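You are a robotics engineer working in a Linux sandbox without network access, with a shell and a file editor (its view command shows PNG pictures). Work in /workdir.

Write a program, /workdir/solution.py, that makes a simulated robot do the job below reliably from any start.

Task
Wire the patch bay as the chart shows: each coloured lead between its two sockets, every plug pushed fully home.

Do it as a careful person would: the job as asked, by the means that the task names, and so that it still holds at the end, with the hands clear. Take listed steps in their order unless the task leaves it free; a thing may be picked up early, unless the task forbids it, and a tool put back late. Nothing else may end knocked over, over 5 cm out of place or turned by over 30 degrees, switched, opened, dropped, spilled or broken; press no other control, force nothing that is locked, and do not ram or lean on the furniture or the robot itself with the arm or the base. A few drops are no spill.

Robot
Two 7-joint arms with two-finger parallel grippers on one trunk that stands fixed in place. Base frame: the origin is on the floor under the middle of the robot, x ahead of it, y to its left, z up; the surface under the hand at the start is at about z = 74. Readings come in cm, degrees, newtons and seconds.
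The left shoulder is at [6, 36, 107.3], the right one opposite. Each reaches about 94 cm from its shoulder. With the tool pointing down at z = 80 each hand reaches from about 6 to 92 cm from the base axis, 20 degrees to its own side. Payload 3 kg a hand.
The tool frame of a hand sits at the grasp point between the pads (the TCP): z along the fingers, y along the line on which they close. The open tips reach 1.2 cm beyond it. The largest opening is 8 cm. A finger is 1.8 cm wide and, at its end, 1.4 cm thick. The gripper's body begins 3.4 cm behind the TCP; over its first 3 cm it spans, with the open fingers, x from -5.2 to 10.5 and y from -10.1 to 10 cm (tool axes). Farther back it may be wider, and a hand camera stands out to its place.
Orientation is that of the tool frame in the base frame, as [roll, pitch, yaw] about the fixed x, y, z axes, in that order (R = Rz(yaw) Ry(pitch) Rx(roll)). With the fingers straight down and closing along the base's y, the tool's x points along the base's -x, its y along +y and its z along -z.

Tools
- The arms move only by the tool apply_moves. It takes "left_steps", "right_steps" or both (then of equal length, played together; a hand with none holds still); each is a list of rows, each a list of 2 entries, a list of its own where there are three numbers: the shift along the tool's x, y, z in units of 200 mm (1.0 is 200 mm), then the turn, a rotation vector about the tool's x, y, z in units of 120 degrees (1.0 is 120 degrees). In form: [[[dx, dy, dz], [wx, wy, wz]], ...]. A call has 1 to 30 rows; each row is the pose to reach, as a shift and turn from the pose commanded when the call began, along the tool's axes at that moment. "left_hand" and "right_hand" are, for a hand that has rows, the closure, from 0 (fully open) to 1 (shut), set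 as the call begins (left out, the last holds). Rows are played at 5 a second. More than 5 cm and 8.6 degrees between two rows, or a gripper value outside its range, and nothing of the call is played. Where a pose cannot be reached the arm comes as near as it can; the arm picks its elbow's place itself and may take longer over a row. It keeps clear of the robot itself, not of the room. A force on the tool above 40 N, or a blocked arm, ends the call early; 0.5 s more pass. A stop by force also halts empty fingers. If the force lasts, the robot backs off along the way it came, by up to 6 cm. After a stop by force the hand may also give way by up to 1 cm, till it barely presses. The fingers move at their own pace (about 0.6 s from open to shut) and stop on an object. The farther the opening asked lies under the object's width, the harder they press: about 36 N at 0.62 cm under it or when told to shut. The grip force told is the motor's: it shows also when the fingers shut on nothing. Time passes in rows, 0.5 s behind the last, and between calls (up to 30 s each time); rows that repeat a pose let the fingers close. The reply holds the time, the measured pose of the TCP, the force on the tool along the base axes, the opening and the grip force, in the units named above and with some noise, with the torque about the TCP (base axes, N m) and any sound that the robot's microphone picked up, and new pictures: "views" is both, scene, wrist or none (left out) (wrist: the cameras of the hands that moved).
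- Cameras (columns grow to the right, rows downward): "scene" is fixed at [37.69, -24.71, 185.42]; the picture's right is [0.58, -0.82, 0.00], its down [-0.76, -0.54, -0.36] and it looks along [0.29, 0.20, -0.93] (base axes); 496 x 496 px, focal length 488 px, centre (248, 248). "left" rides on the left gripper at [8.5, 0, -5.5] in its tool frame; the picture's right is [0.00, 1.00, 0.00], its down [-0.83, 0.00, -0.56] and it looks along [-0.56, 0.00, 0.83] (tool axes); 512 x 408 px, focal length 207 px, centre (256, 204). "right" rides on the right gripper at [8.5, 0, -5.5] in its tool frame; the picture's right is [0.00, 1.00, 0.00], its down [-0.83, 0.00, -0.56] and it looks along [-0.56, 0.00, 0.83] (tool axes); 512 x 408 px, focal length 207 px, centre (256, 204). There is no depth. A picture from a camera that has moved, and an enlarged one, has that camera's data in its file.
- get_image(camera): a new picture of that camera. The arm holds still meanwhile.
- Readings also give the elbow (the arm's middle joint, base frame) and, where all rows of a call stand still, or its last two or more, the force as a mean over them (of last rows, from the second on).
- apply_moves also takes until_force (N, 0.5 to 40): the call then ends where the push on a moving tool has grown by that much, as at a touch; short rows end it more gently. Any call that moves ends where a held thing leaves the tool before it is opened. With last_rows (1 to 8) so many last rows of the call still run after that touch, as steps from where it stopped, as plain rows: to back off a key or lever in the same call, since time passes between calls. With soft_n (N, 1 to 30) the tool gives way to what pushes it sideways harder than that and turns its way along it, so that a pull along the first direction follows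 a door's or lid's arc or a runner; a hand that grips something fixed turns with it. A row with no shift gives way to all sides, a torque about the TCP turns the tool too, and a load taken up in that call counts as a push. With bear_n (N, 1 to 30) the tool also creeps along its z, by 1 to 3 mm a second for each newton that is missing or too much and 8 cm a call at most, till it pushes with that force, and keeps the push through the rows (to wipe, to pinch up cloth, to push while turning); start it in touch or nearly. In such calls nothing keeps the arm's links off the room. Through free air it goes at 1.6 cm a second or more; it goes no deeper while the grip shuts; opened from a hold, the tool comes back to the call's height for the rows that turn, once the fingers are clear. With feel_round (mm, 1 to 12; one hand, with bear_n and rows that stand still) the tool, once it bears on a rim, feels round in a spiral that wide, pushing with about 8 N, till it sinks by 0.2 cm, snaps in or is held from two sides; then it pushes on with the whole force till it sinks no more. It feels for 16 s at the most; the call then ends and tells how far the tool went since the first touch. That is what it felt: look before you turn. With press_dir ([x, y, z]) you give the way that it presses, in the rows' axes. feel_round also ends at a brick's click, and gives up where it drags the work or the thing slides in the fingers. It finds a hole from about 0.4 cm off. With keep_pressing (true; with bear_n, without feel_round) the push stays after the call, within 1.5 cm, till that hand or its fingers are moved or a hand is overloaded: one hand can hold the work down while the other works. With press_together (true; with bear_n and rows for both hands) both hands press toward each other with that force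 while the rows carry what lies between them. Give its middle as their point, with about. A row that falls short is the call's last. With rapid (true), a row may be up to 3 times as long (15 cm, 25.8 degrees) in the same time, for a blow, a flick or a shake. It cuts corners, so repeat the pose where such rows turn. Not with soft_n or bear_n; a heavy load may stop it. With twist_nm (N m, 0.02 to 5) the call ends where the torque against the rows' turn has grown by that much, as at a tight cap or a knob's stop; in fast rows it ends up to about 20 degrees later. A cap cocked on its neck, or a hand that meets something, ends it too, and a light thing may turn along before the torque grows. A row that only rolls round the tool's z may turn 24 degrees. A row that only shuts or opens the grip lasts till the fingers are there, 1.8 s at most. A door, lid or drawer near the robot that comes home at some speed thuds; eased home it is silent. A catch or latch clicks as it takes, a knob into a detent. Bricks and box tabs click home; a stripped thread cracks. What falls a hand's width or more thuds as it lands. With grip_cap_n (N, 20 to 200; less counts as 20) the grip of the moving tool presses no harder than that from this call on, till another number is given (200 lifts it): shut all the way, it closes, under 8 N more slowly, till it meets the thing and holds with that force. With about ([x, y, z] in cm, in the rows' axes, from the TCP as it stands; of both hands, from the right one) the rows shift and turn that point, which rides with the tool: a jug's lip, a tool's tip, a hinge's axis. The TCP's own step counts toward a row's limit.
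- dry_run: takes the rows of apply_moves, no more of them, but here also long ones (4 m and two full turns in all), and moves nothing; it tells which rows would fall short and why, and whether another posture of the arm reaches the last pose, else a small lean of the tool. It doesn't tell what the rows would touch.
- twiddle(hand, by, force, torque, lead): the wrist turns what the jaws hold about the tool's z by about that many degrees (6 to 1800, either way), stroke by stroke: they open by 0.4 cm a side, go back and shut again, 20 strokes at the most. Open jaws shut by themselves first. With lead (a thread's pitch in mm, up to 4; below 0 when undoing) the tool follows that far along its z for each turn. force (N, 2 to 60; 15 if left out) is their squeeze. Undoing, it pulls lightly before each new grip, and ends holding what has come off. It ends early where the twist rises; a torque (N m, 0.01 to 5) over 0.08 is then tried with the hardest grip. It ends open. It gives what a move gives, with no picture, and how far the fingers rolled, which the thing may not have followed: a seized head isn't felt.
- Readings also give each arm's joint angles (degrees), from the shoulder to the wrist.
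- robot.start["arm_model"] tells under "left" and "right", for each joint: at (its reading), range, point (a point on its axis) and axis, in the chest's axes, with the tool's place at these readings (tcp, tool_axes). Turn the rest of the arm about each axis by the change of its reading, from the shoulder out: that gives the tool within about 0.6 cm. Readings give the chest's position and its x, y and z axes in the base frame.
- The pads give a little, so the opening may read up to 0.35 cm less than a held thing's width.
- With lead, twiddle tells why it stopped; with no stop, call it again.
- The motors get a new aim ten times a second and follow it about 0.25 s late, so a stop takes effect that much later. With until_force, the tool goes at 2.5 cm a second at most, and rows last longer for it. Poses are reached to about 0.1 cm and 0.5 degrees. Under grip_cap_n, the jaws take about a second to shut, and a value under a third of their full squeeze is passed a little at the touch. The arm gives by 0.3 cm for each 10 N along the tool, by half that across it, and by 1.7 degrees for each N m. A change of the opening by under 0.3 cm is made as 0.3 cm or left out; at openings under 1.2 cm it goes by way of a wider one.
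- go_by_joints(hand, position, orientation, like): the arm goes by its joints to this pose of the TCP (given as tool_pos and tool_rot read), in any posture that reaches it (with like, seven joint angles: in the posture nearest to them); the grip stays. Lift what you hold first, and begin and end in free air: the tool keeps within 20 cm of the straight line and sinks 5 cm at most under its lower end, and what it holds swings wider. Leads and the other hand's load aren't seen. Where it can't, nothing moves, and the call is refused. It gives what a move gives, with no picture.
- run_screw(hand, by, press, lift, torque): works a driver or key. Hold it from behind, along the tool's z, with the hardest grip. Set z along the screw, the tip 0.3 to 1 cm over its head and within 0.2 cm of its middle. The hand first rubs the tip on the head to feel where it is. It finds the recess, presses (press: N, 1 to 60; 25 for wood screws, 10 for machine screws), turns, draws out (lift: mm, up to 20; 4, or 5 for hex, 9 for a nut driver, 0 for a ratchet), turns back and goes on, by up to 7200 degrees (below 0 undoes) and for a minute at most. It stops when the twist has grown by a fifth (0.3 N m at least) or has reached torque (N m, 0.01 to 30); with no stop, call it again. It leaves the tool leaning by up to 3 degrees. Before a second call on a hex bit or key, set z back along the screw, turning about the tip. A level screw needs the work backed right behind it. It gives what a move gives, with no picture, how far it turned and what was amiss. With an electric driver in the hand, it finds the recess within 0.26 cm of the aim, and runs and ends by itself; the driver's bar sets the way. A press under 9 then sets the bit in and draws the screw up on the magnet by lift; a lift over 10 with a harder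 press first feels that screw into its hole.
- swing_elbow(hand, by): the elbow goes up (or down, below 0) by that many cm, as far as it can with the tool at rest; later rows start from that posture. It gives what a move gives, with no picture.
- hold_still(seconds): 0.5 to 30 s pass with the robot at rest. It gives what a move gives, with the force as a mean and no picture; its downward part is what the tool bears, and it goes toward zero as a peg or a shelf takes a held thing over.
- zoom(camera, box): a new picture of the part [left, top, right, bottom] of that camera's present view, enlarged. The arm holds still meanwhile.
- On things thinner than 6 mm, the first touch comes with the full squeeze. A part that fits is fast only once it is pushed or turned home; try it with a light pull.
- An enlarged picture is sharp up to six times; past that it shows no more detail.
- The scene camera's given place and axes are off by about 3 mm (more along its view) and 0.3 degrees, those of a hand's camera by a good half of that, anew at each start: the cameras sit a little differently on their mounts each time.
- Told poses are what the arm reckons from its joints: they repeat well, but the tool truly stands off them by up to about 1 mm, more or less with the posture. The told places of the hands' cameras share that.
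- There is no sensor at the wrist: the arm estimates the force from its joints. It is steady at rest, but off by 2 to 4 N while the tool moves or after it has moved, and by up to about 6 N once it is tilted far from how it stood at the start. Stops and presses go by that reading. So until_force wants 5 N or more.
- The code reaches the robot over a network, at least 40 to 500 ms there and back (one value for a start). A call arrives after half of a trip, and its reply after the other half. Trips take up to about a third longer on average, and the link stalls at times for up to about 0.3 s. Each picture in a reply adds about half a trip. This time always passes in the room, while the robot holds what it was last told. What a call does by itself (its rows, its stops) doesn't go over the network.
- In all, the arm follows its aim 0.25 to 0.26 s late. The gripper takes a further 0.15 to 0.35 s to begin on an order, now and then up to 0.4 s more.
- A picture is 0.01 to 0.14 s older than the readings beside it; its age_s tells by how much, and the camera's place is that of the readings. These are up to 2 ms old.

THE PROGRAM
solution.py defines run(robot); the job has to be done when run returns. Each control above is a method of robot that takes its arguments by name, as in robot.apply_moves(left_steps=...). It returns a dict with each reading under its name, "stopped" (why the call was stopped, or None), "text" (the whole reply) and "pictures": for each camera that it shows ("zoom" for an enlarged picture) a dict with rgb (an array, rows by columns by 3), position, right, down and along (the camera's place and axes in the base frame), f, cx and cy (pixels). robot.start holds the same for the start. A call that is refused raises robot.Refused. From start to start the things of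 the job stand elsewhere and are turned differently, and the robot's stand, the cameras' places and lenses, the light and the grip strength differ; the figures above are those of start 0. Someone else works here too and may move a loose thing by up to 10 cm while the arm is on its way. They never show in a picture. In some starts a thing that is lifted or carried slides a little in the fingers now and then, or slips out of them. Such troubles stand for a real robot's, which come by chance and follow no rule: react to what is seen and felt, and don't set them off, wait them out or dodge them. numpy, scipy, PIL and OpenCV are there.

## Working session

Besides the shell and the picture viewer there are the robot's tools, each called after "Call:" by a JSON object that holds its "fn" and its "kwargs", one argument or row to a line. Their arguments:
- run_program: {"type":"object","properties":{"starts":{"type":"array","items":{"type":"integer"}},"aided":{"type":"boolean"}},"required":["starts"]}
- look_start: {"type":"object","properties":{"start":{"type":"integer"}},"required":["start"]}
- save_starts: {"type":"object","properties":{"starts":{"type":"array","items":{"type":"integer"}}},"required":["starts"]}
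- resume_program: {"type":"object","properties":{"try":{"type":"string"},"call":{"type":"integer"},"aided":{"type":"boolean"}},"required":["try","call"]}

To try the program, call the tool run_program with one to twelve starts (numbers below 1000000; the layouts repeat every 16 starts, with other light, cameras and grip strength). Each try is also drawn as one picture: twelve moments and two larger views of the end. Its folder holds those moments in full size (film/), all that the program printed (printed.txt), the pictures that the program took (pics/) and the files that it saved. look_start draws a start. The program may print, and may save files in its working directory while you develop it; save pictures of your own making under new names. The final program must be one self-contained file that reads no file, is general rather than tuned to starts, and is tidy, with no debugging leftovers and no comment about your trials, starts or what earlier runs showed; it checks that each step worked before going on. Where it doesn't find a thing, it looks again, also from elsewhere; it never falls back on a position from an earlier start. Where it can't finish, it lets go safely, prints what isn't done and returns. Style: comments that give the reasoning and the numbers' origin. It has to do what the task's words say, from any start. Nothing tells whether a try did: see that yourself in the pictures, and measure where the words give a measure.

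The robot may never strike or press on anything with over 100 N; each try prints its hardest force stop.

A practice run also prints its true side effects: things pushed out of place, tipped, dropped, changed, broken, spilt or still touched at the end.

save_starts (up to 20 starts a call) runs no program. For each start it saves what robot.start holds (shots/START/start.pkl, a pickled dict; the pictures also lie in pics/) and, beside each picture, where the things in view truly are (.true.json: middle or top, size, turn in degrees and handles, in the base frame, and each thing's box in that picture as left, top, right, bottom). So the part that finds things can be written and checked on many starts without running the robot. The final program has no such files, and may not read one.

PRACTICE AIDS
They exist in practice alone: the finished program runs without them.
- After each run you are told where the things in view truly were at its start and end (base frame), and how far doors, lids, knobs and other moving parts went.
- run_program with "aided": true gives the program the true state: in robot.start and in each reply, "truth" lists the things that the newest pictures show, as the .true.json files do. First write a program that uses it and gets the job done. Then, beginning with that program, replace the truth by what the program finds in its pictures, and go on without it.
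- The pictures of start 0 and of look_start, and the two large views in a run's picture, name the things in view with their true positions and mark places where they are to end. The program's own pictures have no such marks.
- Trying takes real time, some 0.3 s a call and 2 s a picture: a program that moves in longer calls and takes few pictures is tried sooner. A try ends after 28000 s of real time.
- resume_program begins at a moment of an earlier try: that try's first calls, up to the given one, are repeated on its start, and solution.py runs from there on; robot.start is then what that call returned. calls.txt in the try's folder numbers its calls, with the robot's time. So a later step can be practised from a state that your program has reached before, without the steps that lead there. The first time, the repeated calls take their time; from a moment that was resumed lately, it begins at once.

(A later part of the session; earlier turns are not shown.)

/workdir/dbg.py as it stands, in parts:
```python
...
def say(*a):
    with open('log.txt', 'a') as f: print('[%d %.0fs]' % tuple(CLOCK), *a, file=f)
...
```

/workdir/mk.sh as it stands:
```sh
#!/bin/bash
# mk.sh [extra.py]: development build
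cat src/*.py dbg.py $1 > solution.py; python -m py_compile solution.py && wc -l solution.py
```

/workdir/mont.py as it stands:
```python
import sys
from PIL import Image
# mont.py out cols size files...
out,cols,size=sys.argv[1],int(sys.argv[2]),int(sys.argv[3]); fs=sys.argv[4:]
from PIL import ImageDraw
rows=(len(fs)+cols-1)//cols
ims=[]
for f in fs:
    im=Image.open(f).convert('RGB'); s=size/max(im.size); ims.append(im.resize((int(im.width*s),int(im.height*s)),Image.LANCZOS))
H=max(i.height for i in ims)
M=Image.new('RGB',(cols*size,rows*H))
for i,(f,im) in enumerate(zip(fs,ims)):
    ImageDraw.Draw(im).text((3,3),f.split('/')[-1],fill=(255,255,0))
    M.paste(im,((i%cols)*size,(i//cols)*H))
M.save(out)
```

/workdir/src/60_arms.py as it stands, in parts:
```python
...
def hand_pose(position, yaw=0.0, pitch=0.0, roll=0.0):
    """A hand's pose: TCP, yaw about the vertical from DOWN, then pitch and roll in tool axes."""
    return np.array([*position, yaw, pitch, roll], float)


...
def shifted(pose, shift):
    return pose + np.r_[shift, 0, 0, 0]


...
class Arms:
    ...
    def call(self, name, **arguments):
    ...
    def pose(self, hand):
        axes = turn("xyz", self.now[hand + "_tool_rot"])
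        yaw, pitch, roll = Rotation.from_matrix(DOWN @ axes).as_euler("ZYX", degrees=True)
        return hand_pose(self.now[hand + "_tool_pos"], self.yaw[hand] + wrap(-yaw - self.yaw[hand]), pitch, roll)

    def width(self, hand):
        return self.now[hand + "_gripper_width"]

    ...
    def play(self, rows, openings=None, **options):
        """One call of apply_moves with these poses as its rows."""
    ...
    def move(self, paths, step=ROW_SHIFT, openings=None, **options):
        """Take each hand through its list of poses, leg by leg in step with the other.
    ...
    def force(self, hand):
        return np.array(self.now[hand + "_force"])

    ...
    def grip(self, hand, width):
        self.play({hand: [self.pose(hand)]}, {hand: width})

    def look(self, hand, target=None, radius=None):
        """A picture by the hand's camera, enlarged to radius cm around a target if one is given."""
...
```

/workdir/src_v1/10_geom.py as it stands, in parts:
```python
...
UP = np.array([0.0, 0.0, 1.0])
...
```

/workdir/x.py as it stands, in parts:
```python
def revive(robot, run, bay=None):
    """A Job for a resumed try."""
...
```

```bash
cd /workdir && R=runs/019_start35; ls $R/film; sed -n '229,235p' $R/trace.txt | cut -c1-700; sed -n '229,235p' $R/calls.txt | cut -c1-300; python mont.py v/a.png 3 500 $R/c226_zoom.jpg $R/c228_left.jpg $R/c252_zoom.jpg $R/c254_zoom.jpg $R/c261_zoom.jpg $R/c276_left.jpg;  grep -h -E "^\[(5[0-9]) " runs/019_start33/log.txt
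```

```text
00_0s.png
01_25s.png
02_65s.png
03_94s.png
04_119s.png
05_170s.png
06_213s.png
07_302s.png
08_378s.png
09_474s.png
10_656s.png
11_713s.png
[229 461.5s] apply | l [59.0, -15.6, 85.6, -0.6, 0.7, -0.0] w1.29 F[-1, 0, 0] J[57, 50, -18, 76, 17, 56, 35] left joints allow a turn about the tool's z of: [270.0, -90.0] / stops so far: 1, the hardest at 40 N
[230 467.8s] apply | l [59.0, -15.6, 82.0, -0.6, 0.7, -0.0] w1.29 F[0, 0, 2] J[56, 54, -16, 75, 17, 54, 35] left joints allow a turn about the tool's z of: [270.0, -90.0] / the left tool went since the first touch: [-0.05, -0.04, -2.91] / stops so far: 1, the hardest at 40 N / stopped in row 3 (left hand): 
[231 470.5s] apply | l [59.0, -15.6, 81.6, -0.1, 0.0, 0.4] w1.29 F[0, 1, 30] J[56, 54, -16, 76, 17, 52, 36] left joints allow a turn about the tool's z of: [270.0, -90.0] / heard: snap / stops so far: 1, the hardest at 40 N
[232 472.6s] apply | l [59.0, -15.6, 81.7, -0.1, 0.0, 0.3] w2.50 F[0, -1, 0] J[56, 54, -16, 76, 17, 52, 36] left joints allow a turn about the tool's z of: [270.0, -90.0] / stops so far: 1, the hardest at 40 N
[233 473.9s] apply | l [58.7, -15.4, 83.3, -0.1, 0.5, 0.3] w2.50 F[-1, -1, 0] J[56, 52, -16, 78, 17, 53, 36] left joints allow a turn about the tool's z of: [270.0, -90.0] / stops so far: 1, the hardest at 40 N
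[234 475.4s] apply | l [63.7, -15.3, 83.2, -0.1, 0.1, -0.2] w2.50 F[-1, 0, -1] J[51, 60, -16, 62, 16, 60, 35] left joints allow a turn about the tool's z of: [260.0, -90.0] / stops so far: 1, the hardest at 40 N
[235 479.2s] apply | l [63.8, -15.3, 89.7, -0.1, 0.1, -0.1] w2.50 F[-1, 0, -2] J[51, 55, -16, 62, 14, 66, 36] left joints allow a turn about the tool's z of: [260.0, -90.0] / stops so far: 1, the hardest at 40 N / stopped in row 10 (left hand): the force on the tool changed by as much as was asked; the comman
229 461.5 s apply_moves
230 467.8 s apply_moves
231 470.5 s apply_moves
232 472.6 s apply_moves
233 473.9 s apply_moves
234 475.4 s apply_moves
235 479.2 s apply_moves
[50 92s] held [-0.16  1.   91.34] [0.6]
[52 95s] bay [60.78 -2.93 79.12 21.19  0.02 -0.2 ] 29
[54 105s] feel [ 0.02  0.01 -3.95  0.2   0.3   0.6 ] depth 3.25 True stopped in row 3 (right hand): it sank and bears again, or i 1.31
[59 114s] ===== purple (1, 6)
```

View /workdir/v/a.png

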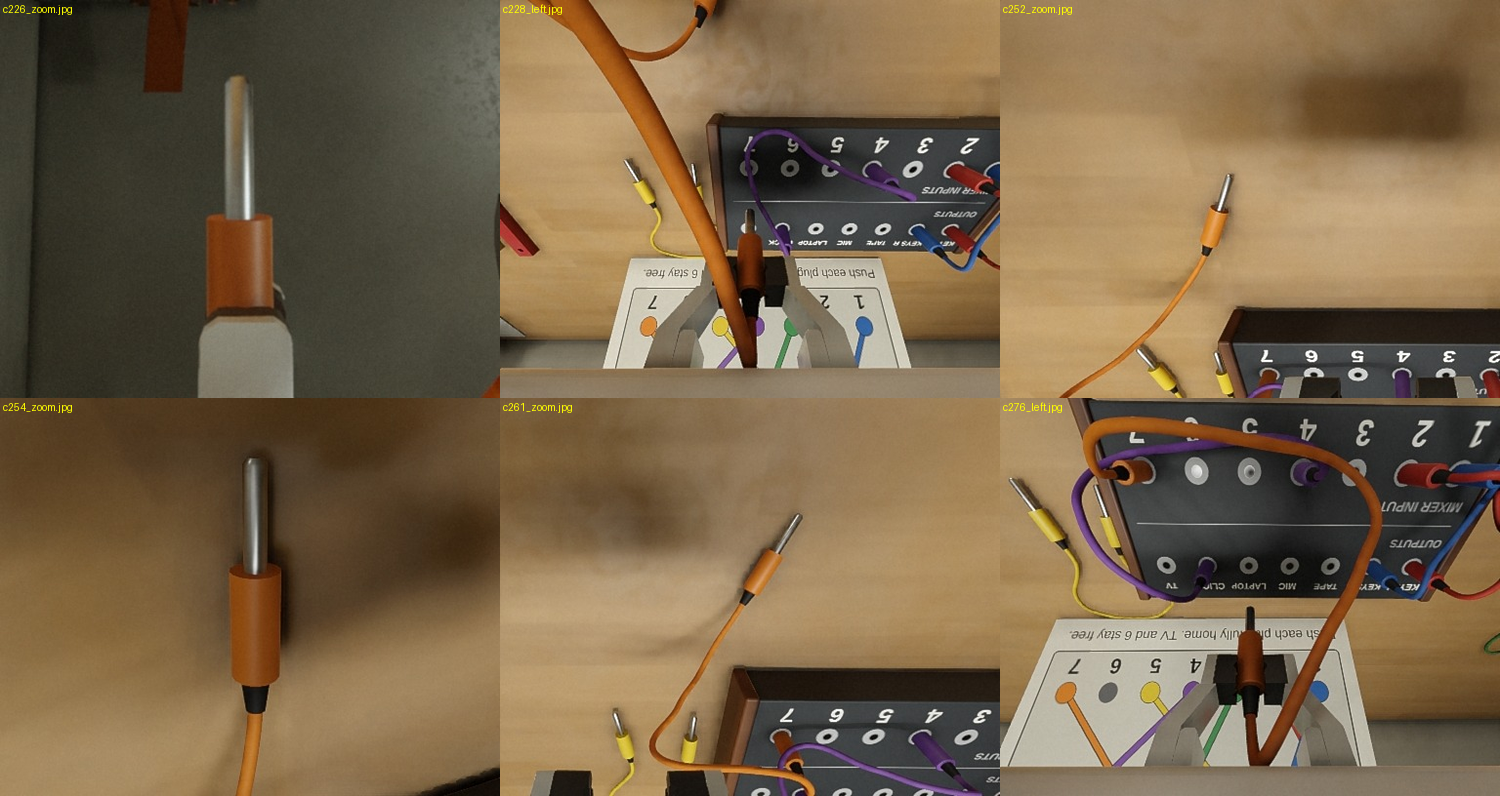

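```bash
cd /workdir && R=runs/019_start38; sed -n '/^\[16 /,/^\[105 /p' $R/log.txt | grep -v costs | cut -c1-170; ls $R/c0[1-8]*.jpg | xargs -n1 basename | tr '\n' ' '; grep -E "entry|TROUB" $R/log.txt runs/019_start33/log.txt
```

```text
[16 24s] chart {'blue': [(-1, 1), (1, 2)], 'red': [(-1, 2), (1, 1)], 'green': [(-1, 3), (1, 4)], 'purple': [(-1, 4), (1, 6)], 'yellow': [(-1, 5), (1, 3)], 'orange': [(-1,
[16 24s] blue [([61.0, -39.8, 179.0], 0.62), ([61.0, -35.6, 179.4], 0.59)]
[16 24s] red [([54.5, 25.5, 162.6], 0.7), ([53.2, 21.5, 162.9], 0.7)]
[16 24s] green [([63.0, 39.1, 155.2], 0.7), ([64.8, 43.0, 154.2], 0.7)]
[16 24s] purple [([55.0, 11.4, 192.3], 0.7), ([54.2, 15.6, 192.4], 0.68)]
[16 24s] yellow [([56.4, -8.2, 180.7], 0.7), ([56.5, -12.4, 180.4], 0.7)]
[16 24s] orange [([63.8, -24.4, 195.3], 0.57), ([65.0, -28.4, 196.0], 0.56)]
[16 24s] order ('yellow', 'purple', 'red', 'orange', 'green', 'blue')
[16 24s] ===== yellow (-1, 5)
[20 36s] found left [([56.5, -12.4, 74.7, 181.4, 0.0], 0.7), ([56.4, -8.3, 74.7, 181.3, 0.0], 0.7)]
[22 39s] fixed [ 56.44 -12.48  74.75 180.75  -4.94] 0.7
[24 44s] grip [ 53.44 -12.52  75.32   0.75   0.     0.  ] 1.24 touched False 75.28
[25 45s] width 0.52
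[25 45s] spot [44.   -1.64 74.  ]
[25 45s] entry [ 62.93 -12.05  74.2 ]
[29 57s] held [  0.72  -3.85 -72.23] [0.47]
[29 57s] TROUBLE the yellow plug has shifted in the fingers
[34 71s] ===== yellow (-1, 5)
[37 78s] found left [([33.2, -2.5, 74.7, 175.4, 0.0], 0.7), ([44.4, -17.6, 74.7, 227.4, 0.0], 0.66)]
[39 81s] fixed [ 33.15  -2.5   74.76 174.89  -5.07] 0.7
[41 86s] grip [30.1  -2.23 75.34 -5.11 -5.07  0.  ] 1.7 touched False 75.39
[42 87s] width 0.5
[42 87s] spot [44.   -1.64 74.  ]
[42 87s] entry None
[45 96s] held [ 0.68 -3.05 -3.79] [0.6]
[48 105s] took 1.31 [-1.2, -0.6, 1.7] [0.3, 1.1, -4.3]
[51 111s] held [-0.29  1.04 95.5 ] [0.54]
[53 114s] bay [70.86  2.58 79.08  1.97  0.39  0.65] 26
[55 122s] feel [ 0.09 -0.07 -3.83  0.1   0.7  -0.3 ] depth 3.11 True stopped in row 3 (right hand): it sank and bears again, or i 1.31
[60 133s] ===== yellow (1, 3)
[64 142s] found right [([55.4, -1.5, 74.7, 253.7, 0.0], 0.7)]
[66 146s] fixed [ 55.34  -1.6   74.85 253.31  -2.17] 0.7
[68 151s] grip [54.43 -4.45 75.45 73.31  0.    4.  ] 1.66 touched False 75.42
[69 153s] width 0.0
[70 154s] TROUBLE the fingers missed the yellow plug's pin
[71 157s] ===== yellow (1, 3)
[74 162s] found right [([57.2, 0.9, 74.7, 248.7, 0.0], 0.56), ([72.8, 1.0, 74.7, 204.2, 0.0], 0.47), ([64.7, 6.8, 74.7, 330.5, 0.0], 0.44)]
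[76 166s] fixed [ 57.36   1.09  74.5  247.72 -12.48] 0.7
[78 171s] grip [ 56.11  -1.79  74.78  67.72 -12.48   4.  ] 8.49 touched True 75.54
[78 171s] TROUBLE something is in the way of the yellow plug
[79 174s] ===== yellow (1, 3)
[82 180s] found right [([55.7, 0.4, 74.7, 271.1, 0.0], 0.69), ([72.3, 0.3, 74.7, 198.5, 0.0], 0.47), ([63.7, 0.6, 74.7, 208.9, 0.0], 0.42)]
[84 185s] fixed [ 55.57   0.21  75.17 273.87 -10.45] 0.7
[86 191s] grip [ 55.65  -2.91  75.55  93.87 -10.45   8.  ] 3.52 touched False 75.67
[87 192s] width 0.49
[89 196s] held [ 0.88 -2.96  4.76] [0.68]
[92 205s] took 1.3 [-0.4, 2.0, -1.2] [-1.1, -1.1, 0.2]
[95 211s] held [ 0.13  1.13 89.33] [0.49]
[97 215s] bay [70.9   2.55 79.07  1.93  0.31  0.8 ] 28
[99 223s] feel [ 0.04  0.01 -3.74  0.    0.2  -0.4 ] depth 3.0 True stopped in row 3 (left hand): it sank and bears again, or is 1.31
[104 234s] ===== purple (-1, 4)
[108 247s] found right [([55.0, 11.5, 74.7, 192.4, 0.0], 0.7), ([54.2, 15.6, 74.7, 192.0, 0.0], 0.7)]
[110 251s] fixed [ 54.89  11.51  74.77 192.18  -1.47] 0.7
[112 256s] grip [51.96 10.88 75.32 12.18  0.    0.  ] 1.24 touched False 75.36
[113 257s] width 0.5
[113 257s] spot [44.    2.42 74.  ]
[113 257s] entry [61.99 13.07 74.2 ]
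[117 268s] held [  0.95  -4.2  -75.99] [0.34]
[117 268s] TROUBLE the purple plug has shifted in the fingers
[122 282s] ===== purple (-1, 4)
[126 290s] found right [([44.8, 0.2, 74.7, 59.1, 0.0], 0.67), ([33.9, 6.8, 74.7, 152.7, 0.0], 0.41)]
[129 299s] fixed [44.54 -0.31 75.26 61.57 15.26] 0.6508431
[131 304s] grip [ 45.84   2.09  76.65 241.57  15.     0.  ] 1.24 touched False 76.69
[132 305s] width 0.5
[132 305s] spot [44.    2.42 74.  ]
[132 305s] entry None
[137 321s] held [ 0.68 -3.05 -3.64] [0.62]
[140 330s] took 1.31 [1.2, 1.2, -1.8] [-2.0, -0.5, 1.0]
[143 336s] held [-0.48  1.14 98.56] [0.62]
[145 339s] bay [70.24  2.21 78.99  4.88  0.31  0.26] 23
[147 347s] feel [ 0.07  0.02 -3.87 -0.1   0.3  -0.2 ] depth 3.1 True stopped in row 3 (left hand): it sank and bears again, or is 1.31
[152 358s] ===== purple (1, 6)
[156 368s] found left [([53.3, 14.6, 74.7, 142.2, 0.0], 0.7), ([65.2, 0.6, 74.7, 44.7, 0.0], 0.41)]
[158 372s] fixed [ 53.28  14.63  74.71 141.94  -2.47] 0.7
[160 377s] grip [ 50.92  16.48  75.32 -38.06   0.     0.  ] 1.24 touched False 75.33
[161 379s] width 0.52
[163 382s] held [ 0.5  -2.93 -1.  ] [0.65]
[166 391s] took 1.31 [-0.6, -0.8, 0.1] [0.3, 2.0, -4.5]
[169 396s] held [-0.51  1.17 96.32] [0.37]
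[171 400s] bay [70.28  2.21 78.97  4.85  0.43  0.07] 21
[173 411s] feel [-0.42 -0.03 -3.77  0.1  -1.3   0.3 ] depth 3.05 True stopped in row 3 (right hand): it sank and bears again, or i 1.31
[178 422s] ===== red (-1, 2)
[182 434s] found left [([52.6, 28.7, 74.7, 137.9, 0.0], 0.7), ([48.0, 26.6, 74.7, 138.2, 0.0], 0.7)]
[184 437s] fixed [ 52.65  28.73  74.58 137.52  -5.26] 0.7
[186 443s] grip [ 50.38  30.81  75.25 -42.48  -5.26   0.  ] 2.54 touched False 75.3
[187 444s] width 0.52
[187 444s] spot [42.   10.01 74.  ]
[187 444s] entry [62.29 18.05 74.2 ]
[192 457s] held [  0.75  -3.71 -77.61] [0.45]
[192 457s] TROUBLE the red plug has shifted in the fingers
[197 472s] ===== red (-1, 2)
[200 477s] found right [([37.8, -0.7, 74.7, 249.7, 0.0], 0.7)]
[202 481s] fixed [ 37.83  -0.68  74.67 249.61  -4.83] 0.69756883
[204 487s] grip [36.79 -3.49 75.32 69.61  0.    0.  ] 1.24 touched False 75.3
[205 488s] width 0.52
[205 488s] spot [42.   10.01 74.  ]
[205 488s] entry None
[209 499s] held [ 0.61 -2.92 -0.28] [0.72]
[212 508s] took 1.28 [-0.2, 0.5, -2.2] [-2.0, -0.3, -0.6]
[215 514s] held [ 0.05  1.22 89.88] [0.75]
[217 518s] bay [69.68  1.93 78.89  7.13  0.09 -0.05] 26
[219 526s] feel [ 0.1   0.01 -3.8   0.    0.4   0.4 ] depth 3.08 True stopped in row 3 (left hand): it sank and bears again, or is 1.31
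[224 537s] ===== red (1, 1)
[228 547s] found right [([46.5, 6.5, 74.7, 152.7, 0.0], 0.7), ([62.7, -2.0, 74.7, 131.3, 0.0], 0.42)]
[230 551s] fixed [ 46.44   6.42  74.92 149.39  -9.61] 0.7
[232 556s] grip [ 43.76   8.    75.36 -30.61  -9.61   0.  ] 2.12 touched False 75.38
[233 557s] width 0.49
[235 560s] held [ 0.87 -3.07 -2.05] [0.73]
[238 569s] took 1.31 [1.3, 1.3, -1.7] [-1.4, 0.8, 0.2]
[241 575s] held [ 0.11  1.25 90.5 ] [0.64]
[243 579s] bay [69.68  1.93 78.9   7.31  0.11 -0.05] 20
[245 587s] feel [ 0.05  0.   -3.79 -0.1  -0.6  -0.5 ] depth 3.06 True stopped in row 3 (left hand): it sank and bears again, or is 1.31
[250 598s] ===== orange (-1, 7)
[254 608s] found right [([65.0, -28.4, 74.7, 194.9, 0.0], 0.7), ([63.9, -24.3, 74.7, 194.6, 0.0], 0.69)]
[256 611s] fixed [ 64.93 -28.4   74.83 195.51  -4.79] 0.6314682
[258 616s] grip [ 62.04 -29.2   75.32  15.51   0.     0.  ] 1.24 touched False 75.27
[259 618s] width 0.52
[259 618s] spot [ 44.   -10.72  74.  ]
[259 618s] entry None
[266 639s] ===== orange (-1, 7)
[269 645s] found left [([43.7, 3.4, 74.7, 174.6, 0.0], 0.68), ([44.7, -3.2, 74.7, 176.6, 0.0], 0.68)]
[271 648s] fixed [ 43.67   3.4   74.63 174.24  -6.  ] 0.697747
[273 653s] grip [40.6   3.71 75.26 -5.76 -6.    0.  ] 2.54 touched False 75.3
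[274 654s] width 0.52
[274 654s] spot [ 44.   -10.72  74.  ]
[274 654s] entry [61.5 -1.5 74.2]
[279 667s] held [ 0.56 -2.97 -7.06] [0.63]
[282 676s] took 1.28 [-2.3, -0.8, 1.4] [0.3, 2.0, -4.3]
[285 682s] held [-0.19  1.16 94.87] [0.61]
[287 686s] bay [69.65  1.86 78.89  7.42  0.38 -0.19] 14
[289 695s] feel [ 0.05 -0.05 -3.88 -0.3   1.4  -0.8 ] depth 3.19 True stopped in row 3 (right hand): it sank and bears again, or i 1.31
[294 706s] ===== orange (1, 5)
[298 717s] found left [([49.3, -14.2, 74.7, 144.0, 0.0], 0.7)]
[300 720s] fixed [ 49.27 -14.17  74.76 144.64  -4.73] 0.65997833
[302 726s] grip [ 46.83 -12.43  75.32 -35.36   0.     0.  ] 1.24 touched False 75.31
[303 727s] width 0.52
[305 731s] held [ 0.57 -3.06  0.37] [0.68]
[308 740s] took 1.28 [-1.0, -1.6, 0.5] [0.1, 2.2, -3.6]
[311 745s] held [ 0.03  1.3  90.21] [0.58]
[313 749s] bay [69.69  1.91 78.94  7.39  0.38 -0.16] 17
[315 757s] feel [ 0.08  0.07 -3.88 -0.2   0.1   0.3 ] depth 3.2 True stopped in row 3 (right hand): it sank and bears again, or i 1.28
[320 766s] ===== green (-1, 3)
[324 777s] found left [([63.0, 39.1, 74.7, 156.4, 0.0], 0.7), ([64.7, 42.9, 74.7, 155.6, 0.0], 0.7)]
[326 780s] fixed [ 62.9   39.14  74.74 156.03  -3.54] 0.7
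[328 786s] grip [ 60.16  40.36  75.32 -23.97   0.     0.  ] 1.24 touched False 75.34
[329 787s] width 0.52
[329 787s] spot [42.    5.44 74.  ]
[329 787s] entry None
[333 798s] held [ 0.54 -3.07 -0.49] [0.66]
[336 807s] took 1.28 [0.0, -1.4, 0.9] [-0.3, 1.4, -2.1]
[339 812s] held [ 0.03  1.15 88.9 ] [0.61]
[341 816s] bay [69.63  1.96 78.93  7.35  0.35 -0.28] 15
[343 824s] feel [ 0.07 -0.02 -3.78 -0.1   0.3   1.3 ] depth 3.05 True stopped in row 3 (right hand): it sank and bears again, or i 1.31
[348 835s] ===== green (1, 4)
[352 843s] found right [([53.1, 0.7, 74.7, 158.7, 0.0], 0.7)]
[354 846s] fixed [ 53.08   0.66  74.76 158.01  -3.7 ] 0.7
[356 851s] grip [ 50.3    1.79  75.32 -21.99   0.     0.  ] 1.24 touched False 75.26
[357 853s] width 0.52
[359 856s] held [ 0.59 -2.9   1.95] [0.67]
[362 865s] took 1.3 [0.1, 1.6, -1.0] [0.4, -1.8, 0.5]
[365 871s] held [ 0.03  1.17 91.15] [0.64]
[367 875s] bay [69.67  1.84 78.9   7.39  0.25  0.1 ] 15
[369 882s] feel [ 0.02  0.09 -3.72 -0.5  -0.3   0.5 ] depth 3.01 True stopped in row 3 (left hand): it sank and bears again, or is 1.31
[374 893s] ===== blue (-1, 1)
[378 906s] found right [([61.0, -35.6, 74.7, 178.1, 0.0], 0.7), ([60.9, -39.7, 74.7, 178.7, 0.0], 0.7)]
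[380 909s] fixed [ 61.01 -35.56  74.73 178.65  -1.1 ] 0.6764601
[382 915s] grip [ 58.01 -35.49  75.32  -1.35   0.     0.  ] 1.24 touched False 75.33
[383 916s] width 0.52
[383 916s] spot [42.   13.46 74.  ]
[383 916s] entry None
[387 928s] held [ 0.62 -3.01 -0.28] [0.64]
[390 937s] took 1.3 [2.1, 0.0, -1.3] [-2.0, -1.6, 0.4]
[393 942s] held [ 0.07  1.15 90.15] [0.64]
[395 946s] bay [69.62  1.91 78.91  7.31  0.16 -0.05] 11
[397 955s] feel [-0.01  0.1  -3.72 -1.   -0.3   1.  ] depth 3.02 True stopped in row 3 (left hand): it sank and bears again, or is 1.28
[402 965s] ===== blue (1, 2)
[406 976s] found right [([48.1, 22.5, 74.7, 116.4, 0.0], 0.69), ([71.2, 16.0, 74.7, 210.1, 0.0], 0.41)]
[408 980s] fixed [ 48.12  22.46  74.77 117.24   0.  ] 0.66487354
[410 986s] grip [ 46.74  25.13  75.32 -62.76   0.     0.  ] 1.24 touched False 75.29
[411 987s] width 0.52
[416 1001s] ===== blue (1, 2)
[419 1007s] found right [([45.0, 14.2, 74.7, 174.2, 0.0], 0.7)]
[421 1010s] fixed [ 45.06  14.22  74.62 173.89  -1.32] 0.7
[423 1015s] grip [42.08 14.54 75.32 -6.11  0.    0.  ] 1.24 touched False 75.28
[424 1016s] width 0.52
[426 1020s] held [ 0.56 -2.85 -0.12] [0.63]
[429 1028s] took 1.31 [0.2, 0.7, -1.1] [-1.9, -1.5, 0.4]
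[432 1034s] held [-0.09  1.13 90.  ] [0.65]
[434 1038s] bay [69.71  1.92 78.89  7.28  0.07 -0.1 ] 13
[436 1046s] feel [-0.07  0.08 -3.68  0.    0.2  -0.3 ] depth 3.0 True stopped in row 3 (left hand): it sank and bears again, or is 1.31
c011_zoom.jpg c013_zoom.jpg c015_zoom.jpg c016_zoom.jpg c020_zoom.jpg c022_zoom.jpg c029_zoom.jpg c037_zoom.jpg c039_zoom.jpg c045_zoom.jpg c051_zoom.jpg c053_right.jpg c064_zoom.jpg c066_zoom.jpg c074_zoom.jpg c076_zoom.jpg c082_zoom.jpg c084_zoom.jpg c089_zoom.jpg runs/019_start38/log.txt:[25 45s] entry [ 62.93 -12.05  74.2 ]
runs/019_start38/log.txt:[29 57s] TROUBLE the yellow plug has shifted in the fingers
runs/019_start38/log.txt:[42 87s] entry None
runs/019_start38/log.txt:[70 154s] TROUBLE the fingers missed the yellow plug's pin
runs/019_start38/log.txt:[78 171s] TROUBLE something is in the way of the yellow plug
runs/019_start38/log.txt:[113 257s] entry [61.99 13.07 74.2 ]
runs/019_start38/log.txt:[117 268s] TROUBLE the purple plug has shifted in the fingers
runs/019_start38/log.txt:[132 305s] entry None
runs/019_start38/log.txt:[187 444s] entry [62.29 18.05 74.2 ]
runs/019_start38/log.txt:[192 457s] TROUBLE the red plug has shifted in the fingers
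runs/019_start38/log.txt:[205 488s] entry None
runs/019_start38/log.txt:[259 618s] entry None
runs/019_start38/log.txt:[274 654s] entry [61.5 -1.5 74.2]
runs/019_start38/log.txt:[329 787s] entry None
runs/019_start38/log.txt:[383 916s] entry None
runs/019_start33/log.txt:[23 34s] entry [62.22 12.85 74.2 ]
runs/019_start33/log.txt:[27 45s] TROUBLE the purple plug has shifted in the fingers
runs/019_start33/log.txt:[41 71s] entry None
runs/019_start33/log.txt:[93 181s] entry None
runs/019_start33/log.txt:[146 293s] entry None
runs/019_start33/log.txt:[198 401s] entry None
runs/019_start33/log.txt:[251 509s] entry None
runs/019_start33/log.txt:[305 621s] entry None
```

```bash
cd /workdir && cat > e24.py <<'EOF'
def run(robot):
    job = revive(robot, '015_start16'); arms = job.arms
    p = arms.pose('left')
    arms.move({'right': [hand_pose([42, -6, 98], 40, -50), hand_pose([42, -6, 88], 40, -50)]}, openings={'right': 8})
    for i in range(14):
        r = arms.play({'left': [shifted(arms.pose('left'), 0.3 * UP)] * 3})
        say(i, arms.pose('left')[2] - p[2], arms.force('left'), arms.width('left'), [l for l in r['text'].split('\n') if 'heard' in l])
        if i in (0, 3, 6, 13): arms.look('right', p[:3] + [-5, 0, -2], 12)
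EOF
cat res.py e24.py > x.py; ./mk.sh x.py
```

```text
1389 solution.py
```

Call:
{"fn": "resume_program", "kwargs": {
  "try": "runs/015_start16",
  "call": 241
}}

```text
start 16: the program ran to its end; ended at 493 s after 19 calls; force stops 0; side effects: blue lead a is still touched; blue lead is still touched; picture: runs/021_start16/film.png
truly, at the start (base frame, cm): red patch lead middle [63.5, 25.5, 74.3]; red plug middle [52.3, 28.7, 74.7], turned -66.0 degrees; red plug middle [51.9, 24.5, 74.7], turned -88.0 degrees; blue patch lead middle [79.0, -49.1, 74.3]; blue plug middle [70.3, -41.5, 74.7], turned -20.0 degrees; blue plug middle [68.1, -45.1, 74.7], turned 50.0 degrees; yellow patch lead middle [69.8, -24.8, 74.3]; yellow plug middle [58.2, -23.5, 74.7], turned 62.0 degrees; yellow plug middle [58.5, -27.7, 74.7], turned 83.0 degrees; green patch lead middle [59.6, 38.9, 74.3]; green plug middle [47.9, 38.5, 74.7], turned 80.0 degrees; green plug middle [48.9, 34.4, 74.7], turned -66.0 degrees; orange patch lead middle [79.5, -33.0, 74.3]; orange plug middle [69.1, -30.2, 74.7], turned 97.0 degrees; orange plug middle [70.1, -34.3, 74.7], turned 98.0 degrees; purple patch lead middle [57.7, 14.4, 74.4]
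truly, at the end (base frame, cm): red patch lead middle [60.6, 3.3, 84.7]; red plug middle [67.8, 8.9, 79.5], turned -63.0 degrees; red plug middle [59.6, 5.3, 79.5], turned -3.0 degrees; blue patch lead middle [59.9, 8.4, 91.1]; blue plug middle [67.6, 4.8, 83.6], turned -169.0 degrees; blue plug middle [59.8, 9.4, 79.5], turned -6.0 degrees; yellow patch lead middle [60.6, 0.2, 82.9]; yellow plug middle [58.9, -7.0, 79.5], turned -8.0 degrees; yellow plug middle [67.4, 0.7, 79.5], turned 97.0 degrees; green patch lead middle [59.6, 38.9, 74.3]; green plug middle [47.9, 38.5, 74.7], turned 80.0 degrees; green plug middle [48.9, 34.4, 74.7], turned -66.0 degrees; orange patch lead middle [62.7, -13.4, 86.9]; orange plug middle [58.5, -15.2, 79.5], turned -5.0 degrees; orange plug middle [66.9, -7.4, 79.5], turned 178.0 degrees; purple patch lead middle [61.3, -10.7, 82.4]
```

```bash
cd /workdir; R=$(ls -d runs/021*); cat $R/log.txt; python mont.py v/a.png 2 600 $R/c0*_zoom.jpg
```

```text
[2 476s] 0 0.030000000000001137 [-0.3 -0.7 -7.3] 1.27 []
[4 478s] 1 0.2600000000000051 [-2.7 -0.4 -9.2] 1.27 []
[5 479s] 2 0.5999999999999943 [-0.1 -1.5 -9.3] 1.26 []
[6 480s] 3 0.8499999999999943 [  0.4  -1.2 -10.3] 1.26 []
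[8 482s] 4 1.5499999999999972 [-1.4 -0.1  1.6] 1.26 []
[9 483s] 5 1.6200000000000045 [-0.8 -0.6 -3.9] 1.26 []
[10 484s] 6 2.069999999999993 [-1.9  0.4 -0.2] 1.26 ['heard: pop']
[12 486s] 7 2.4000000000000057 [-0.1  0.7 -0.9] 1.26 []
[13 487s] 8 2.700000000000003 [-0.2  0.6 -1.7] 1.26 []
[14 488s] 9 2.9599999999999937 [ 0.6  0.4 -1.5] 1.26 []
[15 490s] 10 3.3100000000000023 [-0.2  0.6 -1.7] 1.26 []
[16 491s] 11 3.5900000000000034 [-0.4  0.1 -1.7] 1.26 []
[17 492s] 12 3.9299999999999926 [-0.9  0.6 -1.8] 1.26 []
[18 493s] 13 4.200000000000003 [-1.   0.6 -2.4] 1.26 []
```

View /workdir/v/a.png

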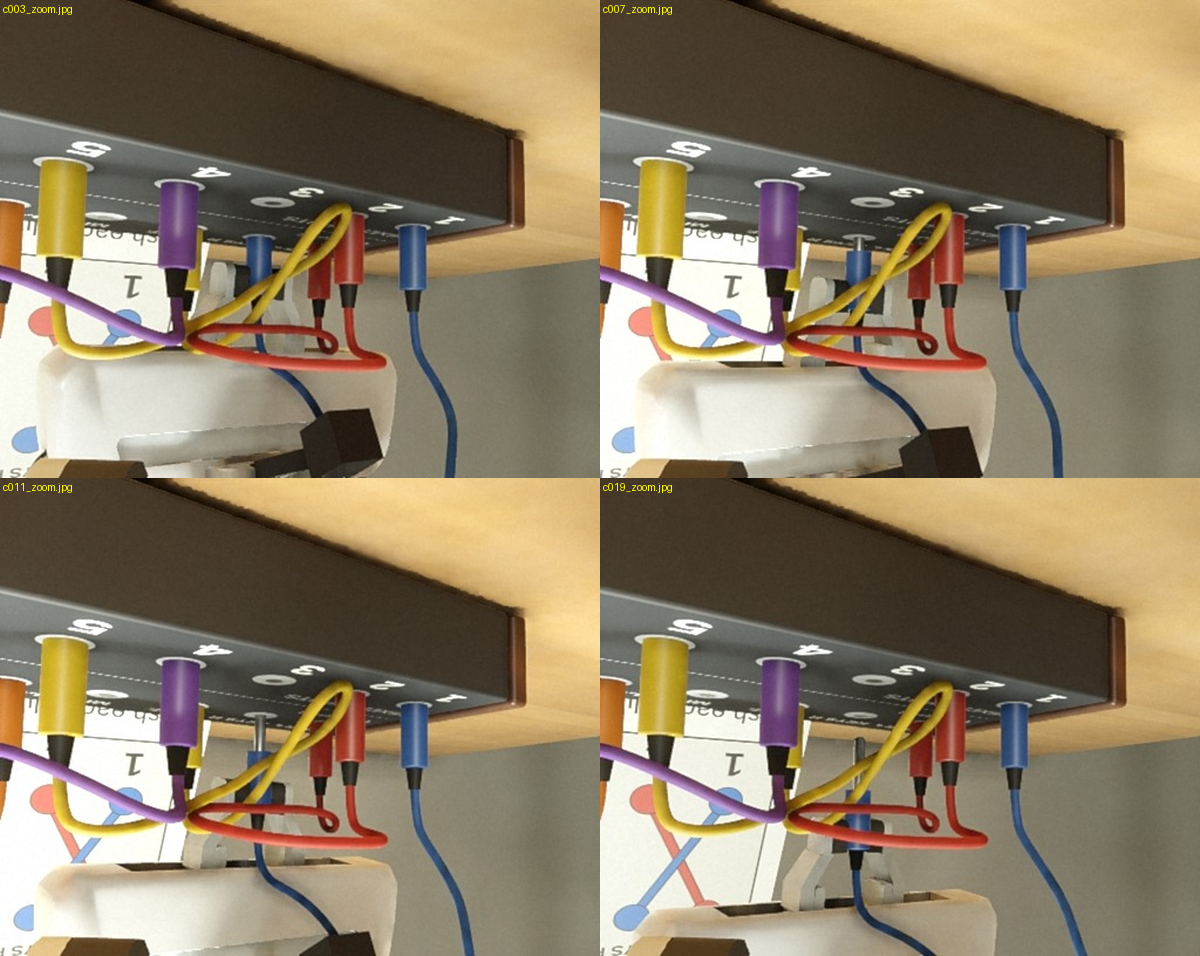

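```bash
cd /workdir && cat > e24.py <<'EOF'
def run(robot):
    job = revive(robot, '015_start16'); arms = job.arms
    p = arms.pose('left')
    arms.move({'right': [hand_pose([42, -6, 98], 40, -50), hand_pose([42, -6, 88], 40, -50)]}, openings={'right': 8})
    def truth():
        arms.look('right', p[:3] + [-3, 0, -2], 8)
        t = arms.now['truth']
        say([x for x in (t if isinstance(t, list) else t.get('things', t)) if 'blue plug' in str(x)])
    truth()
    for up in (0.3, 0.5, 0.8, 1.1):
        arms.move({'left': [shifted(p, up * UP)]}, step=0.2)
        say(up, arms.pose('left')[2] - p[2], arms.force('left')); truth()
        arms.grip('left', 2.5); arms.call('hold_still', seconds=1); truth()
        if up < 1: arms.move({'left': [p]}); arms.grip('left', 0); r = arms.play({'left': [arms.pose('left')] * 6}, bear_n=25); say('snap' in r['text'], arms.pose('left') - p); arms.move({'left': [p]}); say(arms.pose('left') - p); arms.move({'left': [p]})
EOF
cat res.py e24.py > x.py; ./mk.sh x.py
```

```text
1395 solution.py
```

Call:
{"fn": "resume_program", "kwargs": {
  "try": "runs/015_start16",
  "call": 241,
  "aided": true
}}

```text
start 16: the program ran to its end; ended at 513 s after 37 calls; force stops 0; side effects: blue lead is still touched; picture: runs/022_start16/film.png
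truly, at the start (base frame, cm): red patch lead middle [63.5, 25.5, 74.3]; red plug middle [52.3, 28.7, 74.7], turned -66.0 degrees; red plug middle [51.9, 24.5, 74.7], turned -88.0 degrees; blue patch lead middle [79.0, -49.1, 74.3]; blue plug middle [70.3, -41.5, 74.7], turned -20.0 degrees; blue plug middle [68.1, -45.1, 74.7], turned 50.0 degrees; yellow patch lead middle [69.8, -24.8, 74.3]; yellow plug middle [58.2, -23.5, 74.7], turned 62.0 degrees; yellow plug middle [58.5, -27.7, 74.7], turned 83.0 degrees; green patch lead middle [59.6, 38.9, 74.3]; green plug middle [47.9, 38.5, 74.7], turned 80.0 degrees; green plug middle [48.9, 34.4, 74.7], turned -66.0 degrees; orange patch lead middle [79.5, -33.0, 74.3]; orange plug middle [69.1, -30.2, 74.7], turned 97.0 degrees; orange plug middle [70.1, -34.3, 74.7], turned 98.0 degrees; purple patch lead middle [57.7, 14.4, 74.4]
truly, at the end (base frame, cm): red patch lead middle [59.5, 3.4, 84.6]; red plug middle [66.4, 9.4, 79.5], turned -59.0 degrees; red plug middle [58.4, 5.3, 79.5], turned 0.0 degrees; blue patch lead middle [59.1, 6.5, 89.6]; blue plug middle [66.4, 5.3, 79.5], turned -163.0 degrees; blue plug middle [58.4, 9.4, 79.5], turned -3.0 degrees; yellow patch lead middle [59.6, 0.3, 82.8]; yellow plug middle [58.4, -7.0, 79.5], turned -5.0 degrees; yellow plug middle [66.4, 1.2, 79.5], turned 101.0 degrees; green patch lead middle [59.6, 38.9, 74.3]; green plug middle [47.9, 38.5, 74.7], turned 80.0 degrees; green plug middle [48.9, 34.4, 74.7], turned -66.0 degrees; orange patch lead middle [62.5, -13.2, 86.9]; orange plug middle [58.3, -15.2, 79.5], turned -3.0 degrees; orange plug middle [66.4, -7.0, 79.5], turned -178.0 degrees; purple patch lead middle [60.9, -10.6, 82.4]
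```

```bash
cd /workdir; R=$(ls -d runs/022*); cut -c1-420 $R/log.txt
```

```text
[2 475s] [{'name': 'blue plug', 'centre': [67.6, 4.8, 79.5], 'size': [1.4, 1.4, 7.3], 'yaw': -168.0, 'tilt': 0, 'foot_top_z': [75.8, 83.1]}, {'name': 'blue plug', 'centre': [59.8, 9.4, 79.5], 'size': [1.4, 1.4, 7.3], 'yaw': -6.0, 'tilt': 0, 'foot_top_z': [75.8, 83.1]}]
[3 476s] 0.3 0.010000000000005116 [-2.8  0.  -3.9]
[4 476s] [{'name': 'blue plug', 'centre': [67.6, 4.8, 79.5], 'size': [1.4, 1.4, 7.3], 'yaw': -168.0, 'tilt': 0, 'foot_top_z': [75.8, 83.1]}, {'name': 'blue plug', 'centre': [59.8, 9.4, 79.5], 'size': [1.4, 1.4, 7.3], 'yaw': -6.0, 'tilt': 0, 'foot_top_z': [75.8, 83.1]}]
[7 480s] [{'name': 'blue plug', 'centre': [67.6, 4.8, 79.5], 'size': [1.4, 1.4, 7.3], 'yaw': -168.0, 'tilt': 1, 'foot_top_z': [75.8, 83.1]}, {'name': 'blue plug', 'centre': [59.8, 9.4, 79.5], 'size': [1.4, 1.4, 7.3], 'yaw': -6.0, 'tilt': 0, 'foot_top_z': [75.8, 83.1]}]
[10 484s] False [ 0.11 -0.03  0.02  0.   -0.3   0.3 ]
[11 485s] [ 0.11 -0.03  0.02  0.   -0.2   0.2 ]
[13 487s] 0.5 0.0 [ 8.1 -1.7 14.6]
[14 487s] [{'name': 'blue plug', 'centre': [67.6, 4.8, 79.5], 'size': [1.4, 1.4, 7.3], 'yaw': -169.0, 'tilt': 1, 'foot_top_z': [75.8, 83.1]}, {'name': 'blue plug', 'centre': [59.8, 9.4, 79.5], 'size': [1.4, 1.4, 7.3], 'yaw': -6.0, 'tilt': 0, 'foot_top_z': [75.8, 83.1]}]
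[17 490s] [{'name': 'blue plug', 'centre': [67.6, 4.8, 79.5], 'size': [1.4, 1.4, 7.3], 'yaw': -169.0, 'tilt': 1, 'foot_top_z': [75.8, 83.1]}, {'name': 'blue plug', 'centre': [59.8, 9.4, 79.5], 'size': [1.4, 1.4, 7.3], 'yaw': -6.0, 'tilt': 0, 'foot_top_z': [75.8, 83.1]}]
[20 494s] False [-0.36 -0.01 -0.31 -0.2   0.   -0.4 ]
[21 495s] [-0.3  -0.02 -0.29 -0.3   0.6  -0.1 ]
[23 498s] 0.8 -0.29000000000000625 [-9.8  1.4  0.2]
[24 498s] [{'name': 'blue plug', 'centre': [67.7, 4.8, 79.5], 'size': [1.4, 1.4, 7.3], 'yaw': -170.0, 'tilt': 1, 'foot_top_z': [75.8, 83.1]}, {'name': 'blue plug', 'centre': [59.8, 9.4, 79.5], 'size': [1.4, 1.4, 7.3], 'yaw': -6.0, 'tilt': 0, 'foot_top_z': [75.8, 83.1]}]
[27 501s] [{'name': 'blue plug', 'centre': [67.6, 4.8, 79.5], 'size': [1.4, 1.4, 7.3], 'yaw': -170.0, 'tilt': 1, 'foot_top_z': [75.8, 83.1]}, {'name': 'blue plug', 'centre': [59.8, 9.4, 79.5], 'size': [1.4, 1.4, 7.3], 'yaw': -6.0, 'tilt': 0, 'foot_top_z': [75.8, 83.1]}]
[30 505s] False [ 1.    0.24 -0.76  0.4  -1.6  -0.4 ]
[31 506s] [ 0.35  0.26  0.02  0.   -0.6  -0.4 ]
[33 509s] 1.1 0.9599999999999937 [ 8.6  1.5 -3.2]
[34 509s] [{'name': 'blue plug', 'centre': [66.3, 5.3, 79.5], 'size': [1.4, 1.4, 7.3], 'yaw': -170.0, 'tilt': 2, 'foot_top_z': [75.8, 83.2]}, {'name': 'blue plug', 'centre': [58.4, 9.4, 79.5], 'size': [1.4, 1.4, 7.3], 'yaw': -3.0, 'tilt': 0, 'foot_top_z': [75.8, 83.1]}]
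[37 513s] [{'name': 'blue plug', 'centre': [66.4, 5.3, 79.5], 'size': [1.4, 1.4, 7.3], 'yaw': -163.0, 'tilt': 1, 'foot_top_z': [75.8, 83.1]}, {'name': 'blue plug', 'centre': [58.4, 9.4, 79.5], 'size': [1.4, 1.4, 7.3], 'yaw': -3.0, 'tilt': 0, 'foot_top_z': [75.8, 83.1]}]
```

```bash
cd /workdir && cat > e24.py <<'EOF'
def run(robot):
    job = revive(robot, '015_start16'); arms = job.arms
    p = arms.pose('left')
    arms.move({'right': [hand_pose([42, -6, 98], 40, -50), hand_pose([42, -6, 88], 40, -50)]}, openings={'right': 8})
    def truth(tag):
        arms.look('right', p[:3] + [-3, 0, -2], 8)
        say(tag, arms.pose('left')[2] - p[2], arms.force('left'), [x['foot_top_z'] for x in arms.now['truth'] if 'blue plug' in str(x)])
    truth('start')
    for n in (2, 2, 3):
        for i in range(n): arms.play({'left': [shifted(arms.pose('left'), 0.3 * UP)] * 3})
        truth('pulled')
        arms.grip('left', 2.5); arms.call('hold_still', seconds=1); truth('open')
        arms.grip('left', 0)
EOF
cat res.py e24.py > x.py; ./mk.sh x.py
```

```text
1394 solution.py
```

Call:
{"fn": "resume_program", "kwargs": {
  "try": "runs/015_start16",
  "call": 241,
  "aided": true
}}

```text
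start 16: the program ran to its end; ended at 497 s after 24 calls; force stops 0; side effects: blue lead a is still touched; blue lead is still touched; picture: runs/023_start16/film.png
truly, at the start (base frame, cm): red patch lead middle [63.5, 25.5, 74.3]; red plug middle [52.3, 28.7, 74.7], turned -66.0 degrees; red plug middle [51.9, 24.5, 74.7], turned -88.0 degrees; blue patch lead middle [79.0, -49.1, 74.3]; blue plug middle [70.3, -41.5, 74.7], turned -20.0 degrees; blue plug middle [68.1, -45.1, 74.7], turned 50.0 degrees; yellow patch lead middle [69.8, -24.8, 74.3]; yellow plug middle [58.2, -23.5, 74.7], turned 62.0 degrees; yellow plug middle [58.5, -27.7, 74.7], turned 83.0 degrees; green patch lead middle [59.6, 38.9, 74.3]; green plug middle [47.9, 38.5, 74.7], turned 80.0 degrees; green plug middle [48.9, 34.4, 74.7], turned -66.0 degrees; orange patch lead middle [79.5, -33.0, 74.3]; orange plug middle [69.1, -30.2, 74.7], turned 97.0 degrees; orange plug middle [70.1, -34.3, 74.7], turned 98.0 degrees; purple patch lead middle [57.7, 14.4, 74.4]
truly, at the end (base frame, cm): red patch lead middle [60.6, 3.4, 84.7]; red plug middle [67.8, 8.9, 79.5], turned -63.0 degrees; red plug middle [59.6, 5.3, 79.5], turned -3.0 degrees; blue patch lead middle [60.1, 7.4, 90.5]; blue plug middle [67.5, 4.8, 81.5], turned -172.0 degrees; blue plug middle [59.8, 9.4, 79.5], turned -6.0 degrees; yellow patch lead middle [60.6, 0.2, 82.9]; yellow plug middle [58.9, -7.0, 79.5], turned -8.0 degrees; yellow plug middle [67.3, 0.7, 79.5], turned 97.0 degrees; green patch lead middle [59.6, 38.9, 74.3]; green plug middle [47.9, 38.5, 74.7], turned 80.0 degrees; green plug middle [48.9, 34.4, 74.7], turned -66.0 degrees; orange patch lead middle [62.7, -13.4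, 86.9]; orange plug middle [58.5, -15.2, 79.5], turned -5.0 degrees; orange plug middle [66.9, -7.4, 79.5], turned 179.0 degrees; purple patch lead middle [61.2, -10.7, 82.4]
```

```bash
cd /workdir; R=$(ls -d runs/023*); cut -c1-420 $R/log.txt; python mont.py v/a.png 4 400 $R/c0*_zoom.jpg
```

```text
[2 475s] start 0.010000000000005116 [-1.   0.9  0.2] [[75.8, 83.1], [75.8, 83.1]]
[5 478s] pulled 0.23000000000000398 [-1.9 -0.6 -9.8] [[76.0, 83.3], [75.8, 83.1]]
[8 481s] open 0.29999999999999716 [ 0.7 -1.2 -0.6] [[76.0, 83.3], [75.8, 83.1]]
[12 485s] pulled 0.46999999999999886 [  3.   -3.2 -12.8] [[76.1, 83.5], [75.8, 83.1]]
[15 488s] open 0.4899999999999949 [ 1.1 -1.4 -1.3] [[76.2, 83.5], [75.8, 83.1]]
[20 493s] pulled 2.1599999999999966 [-1.3  0.8 -1. ] [[77.8, 85.1], [75.8, 83.1]]
[23 495s] open 2.069999999999993 [-0.5  0.5 -1.9] [[77.8, 85.1], [75.8, 83.1]]
```

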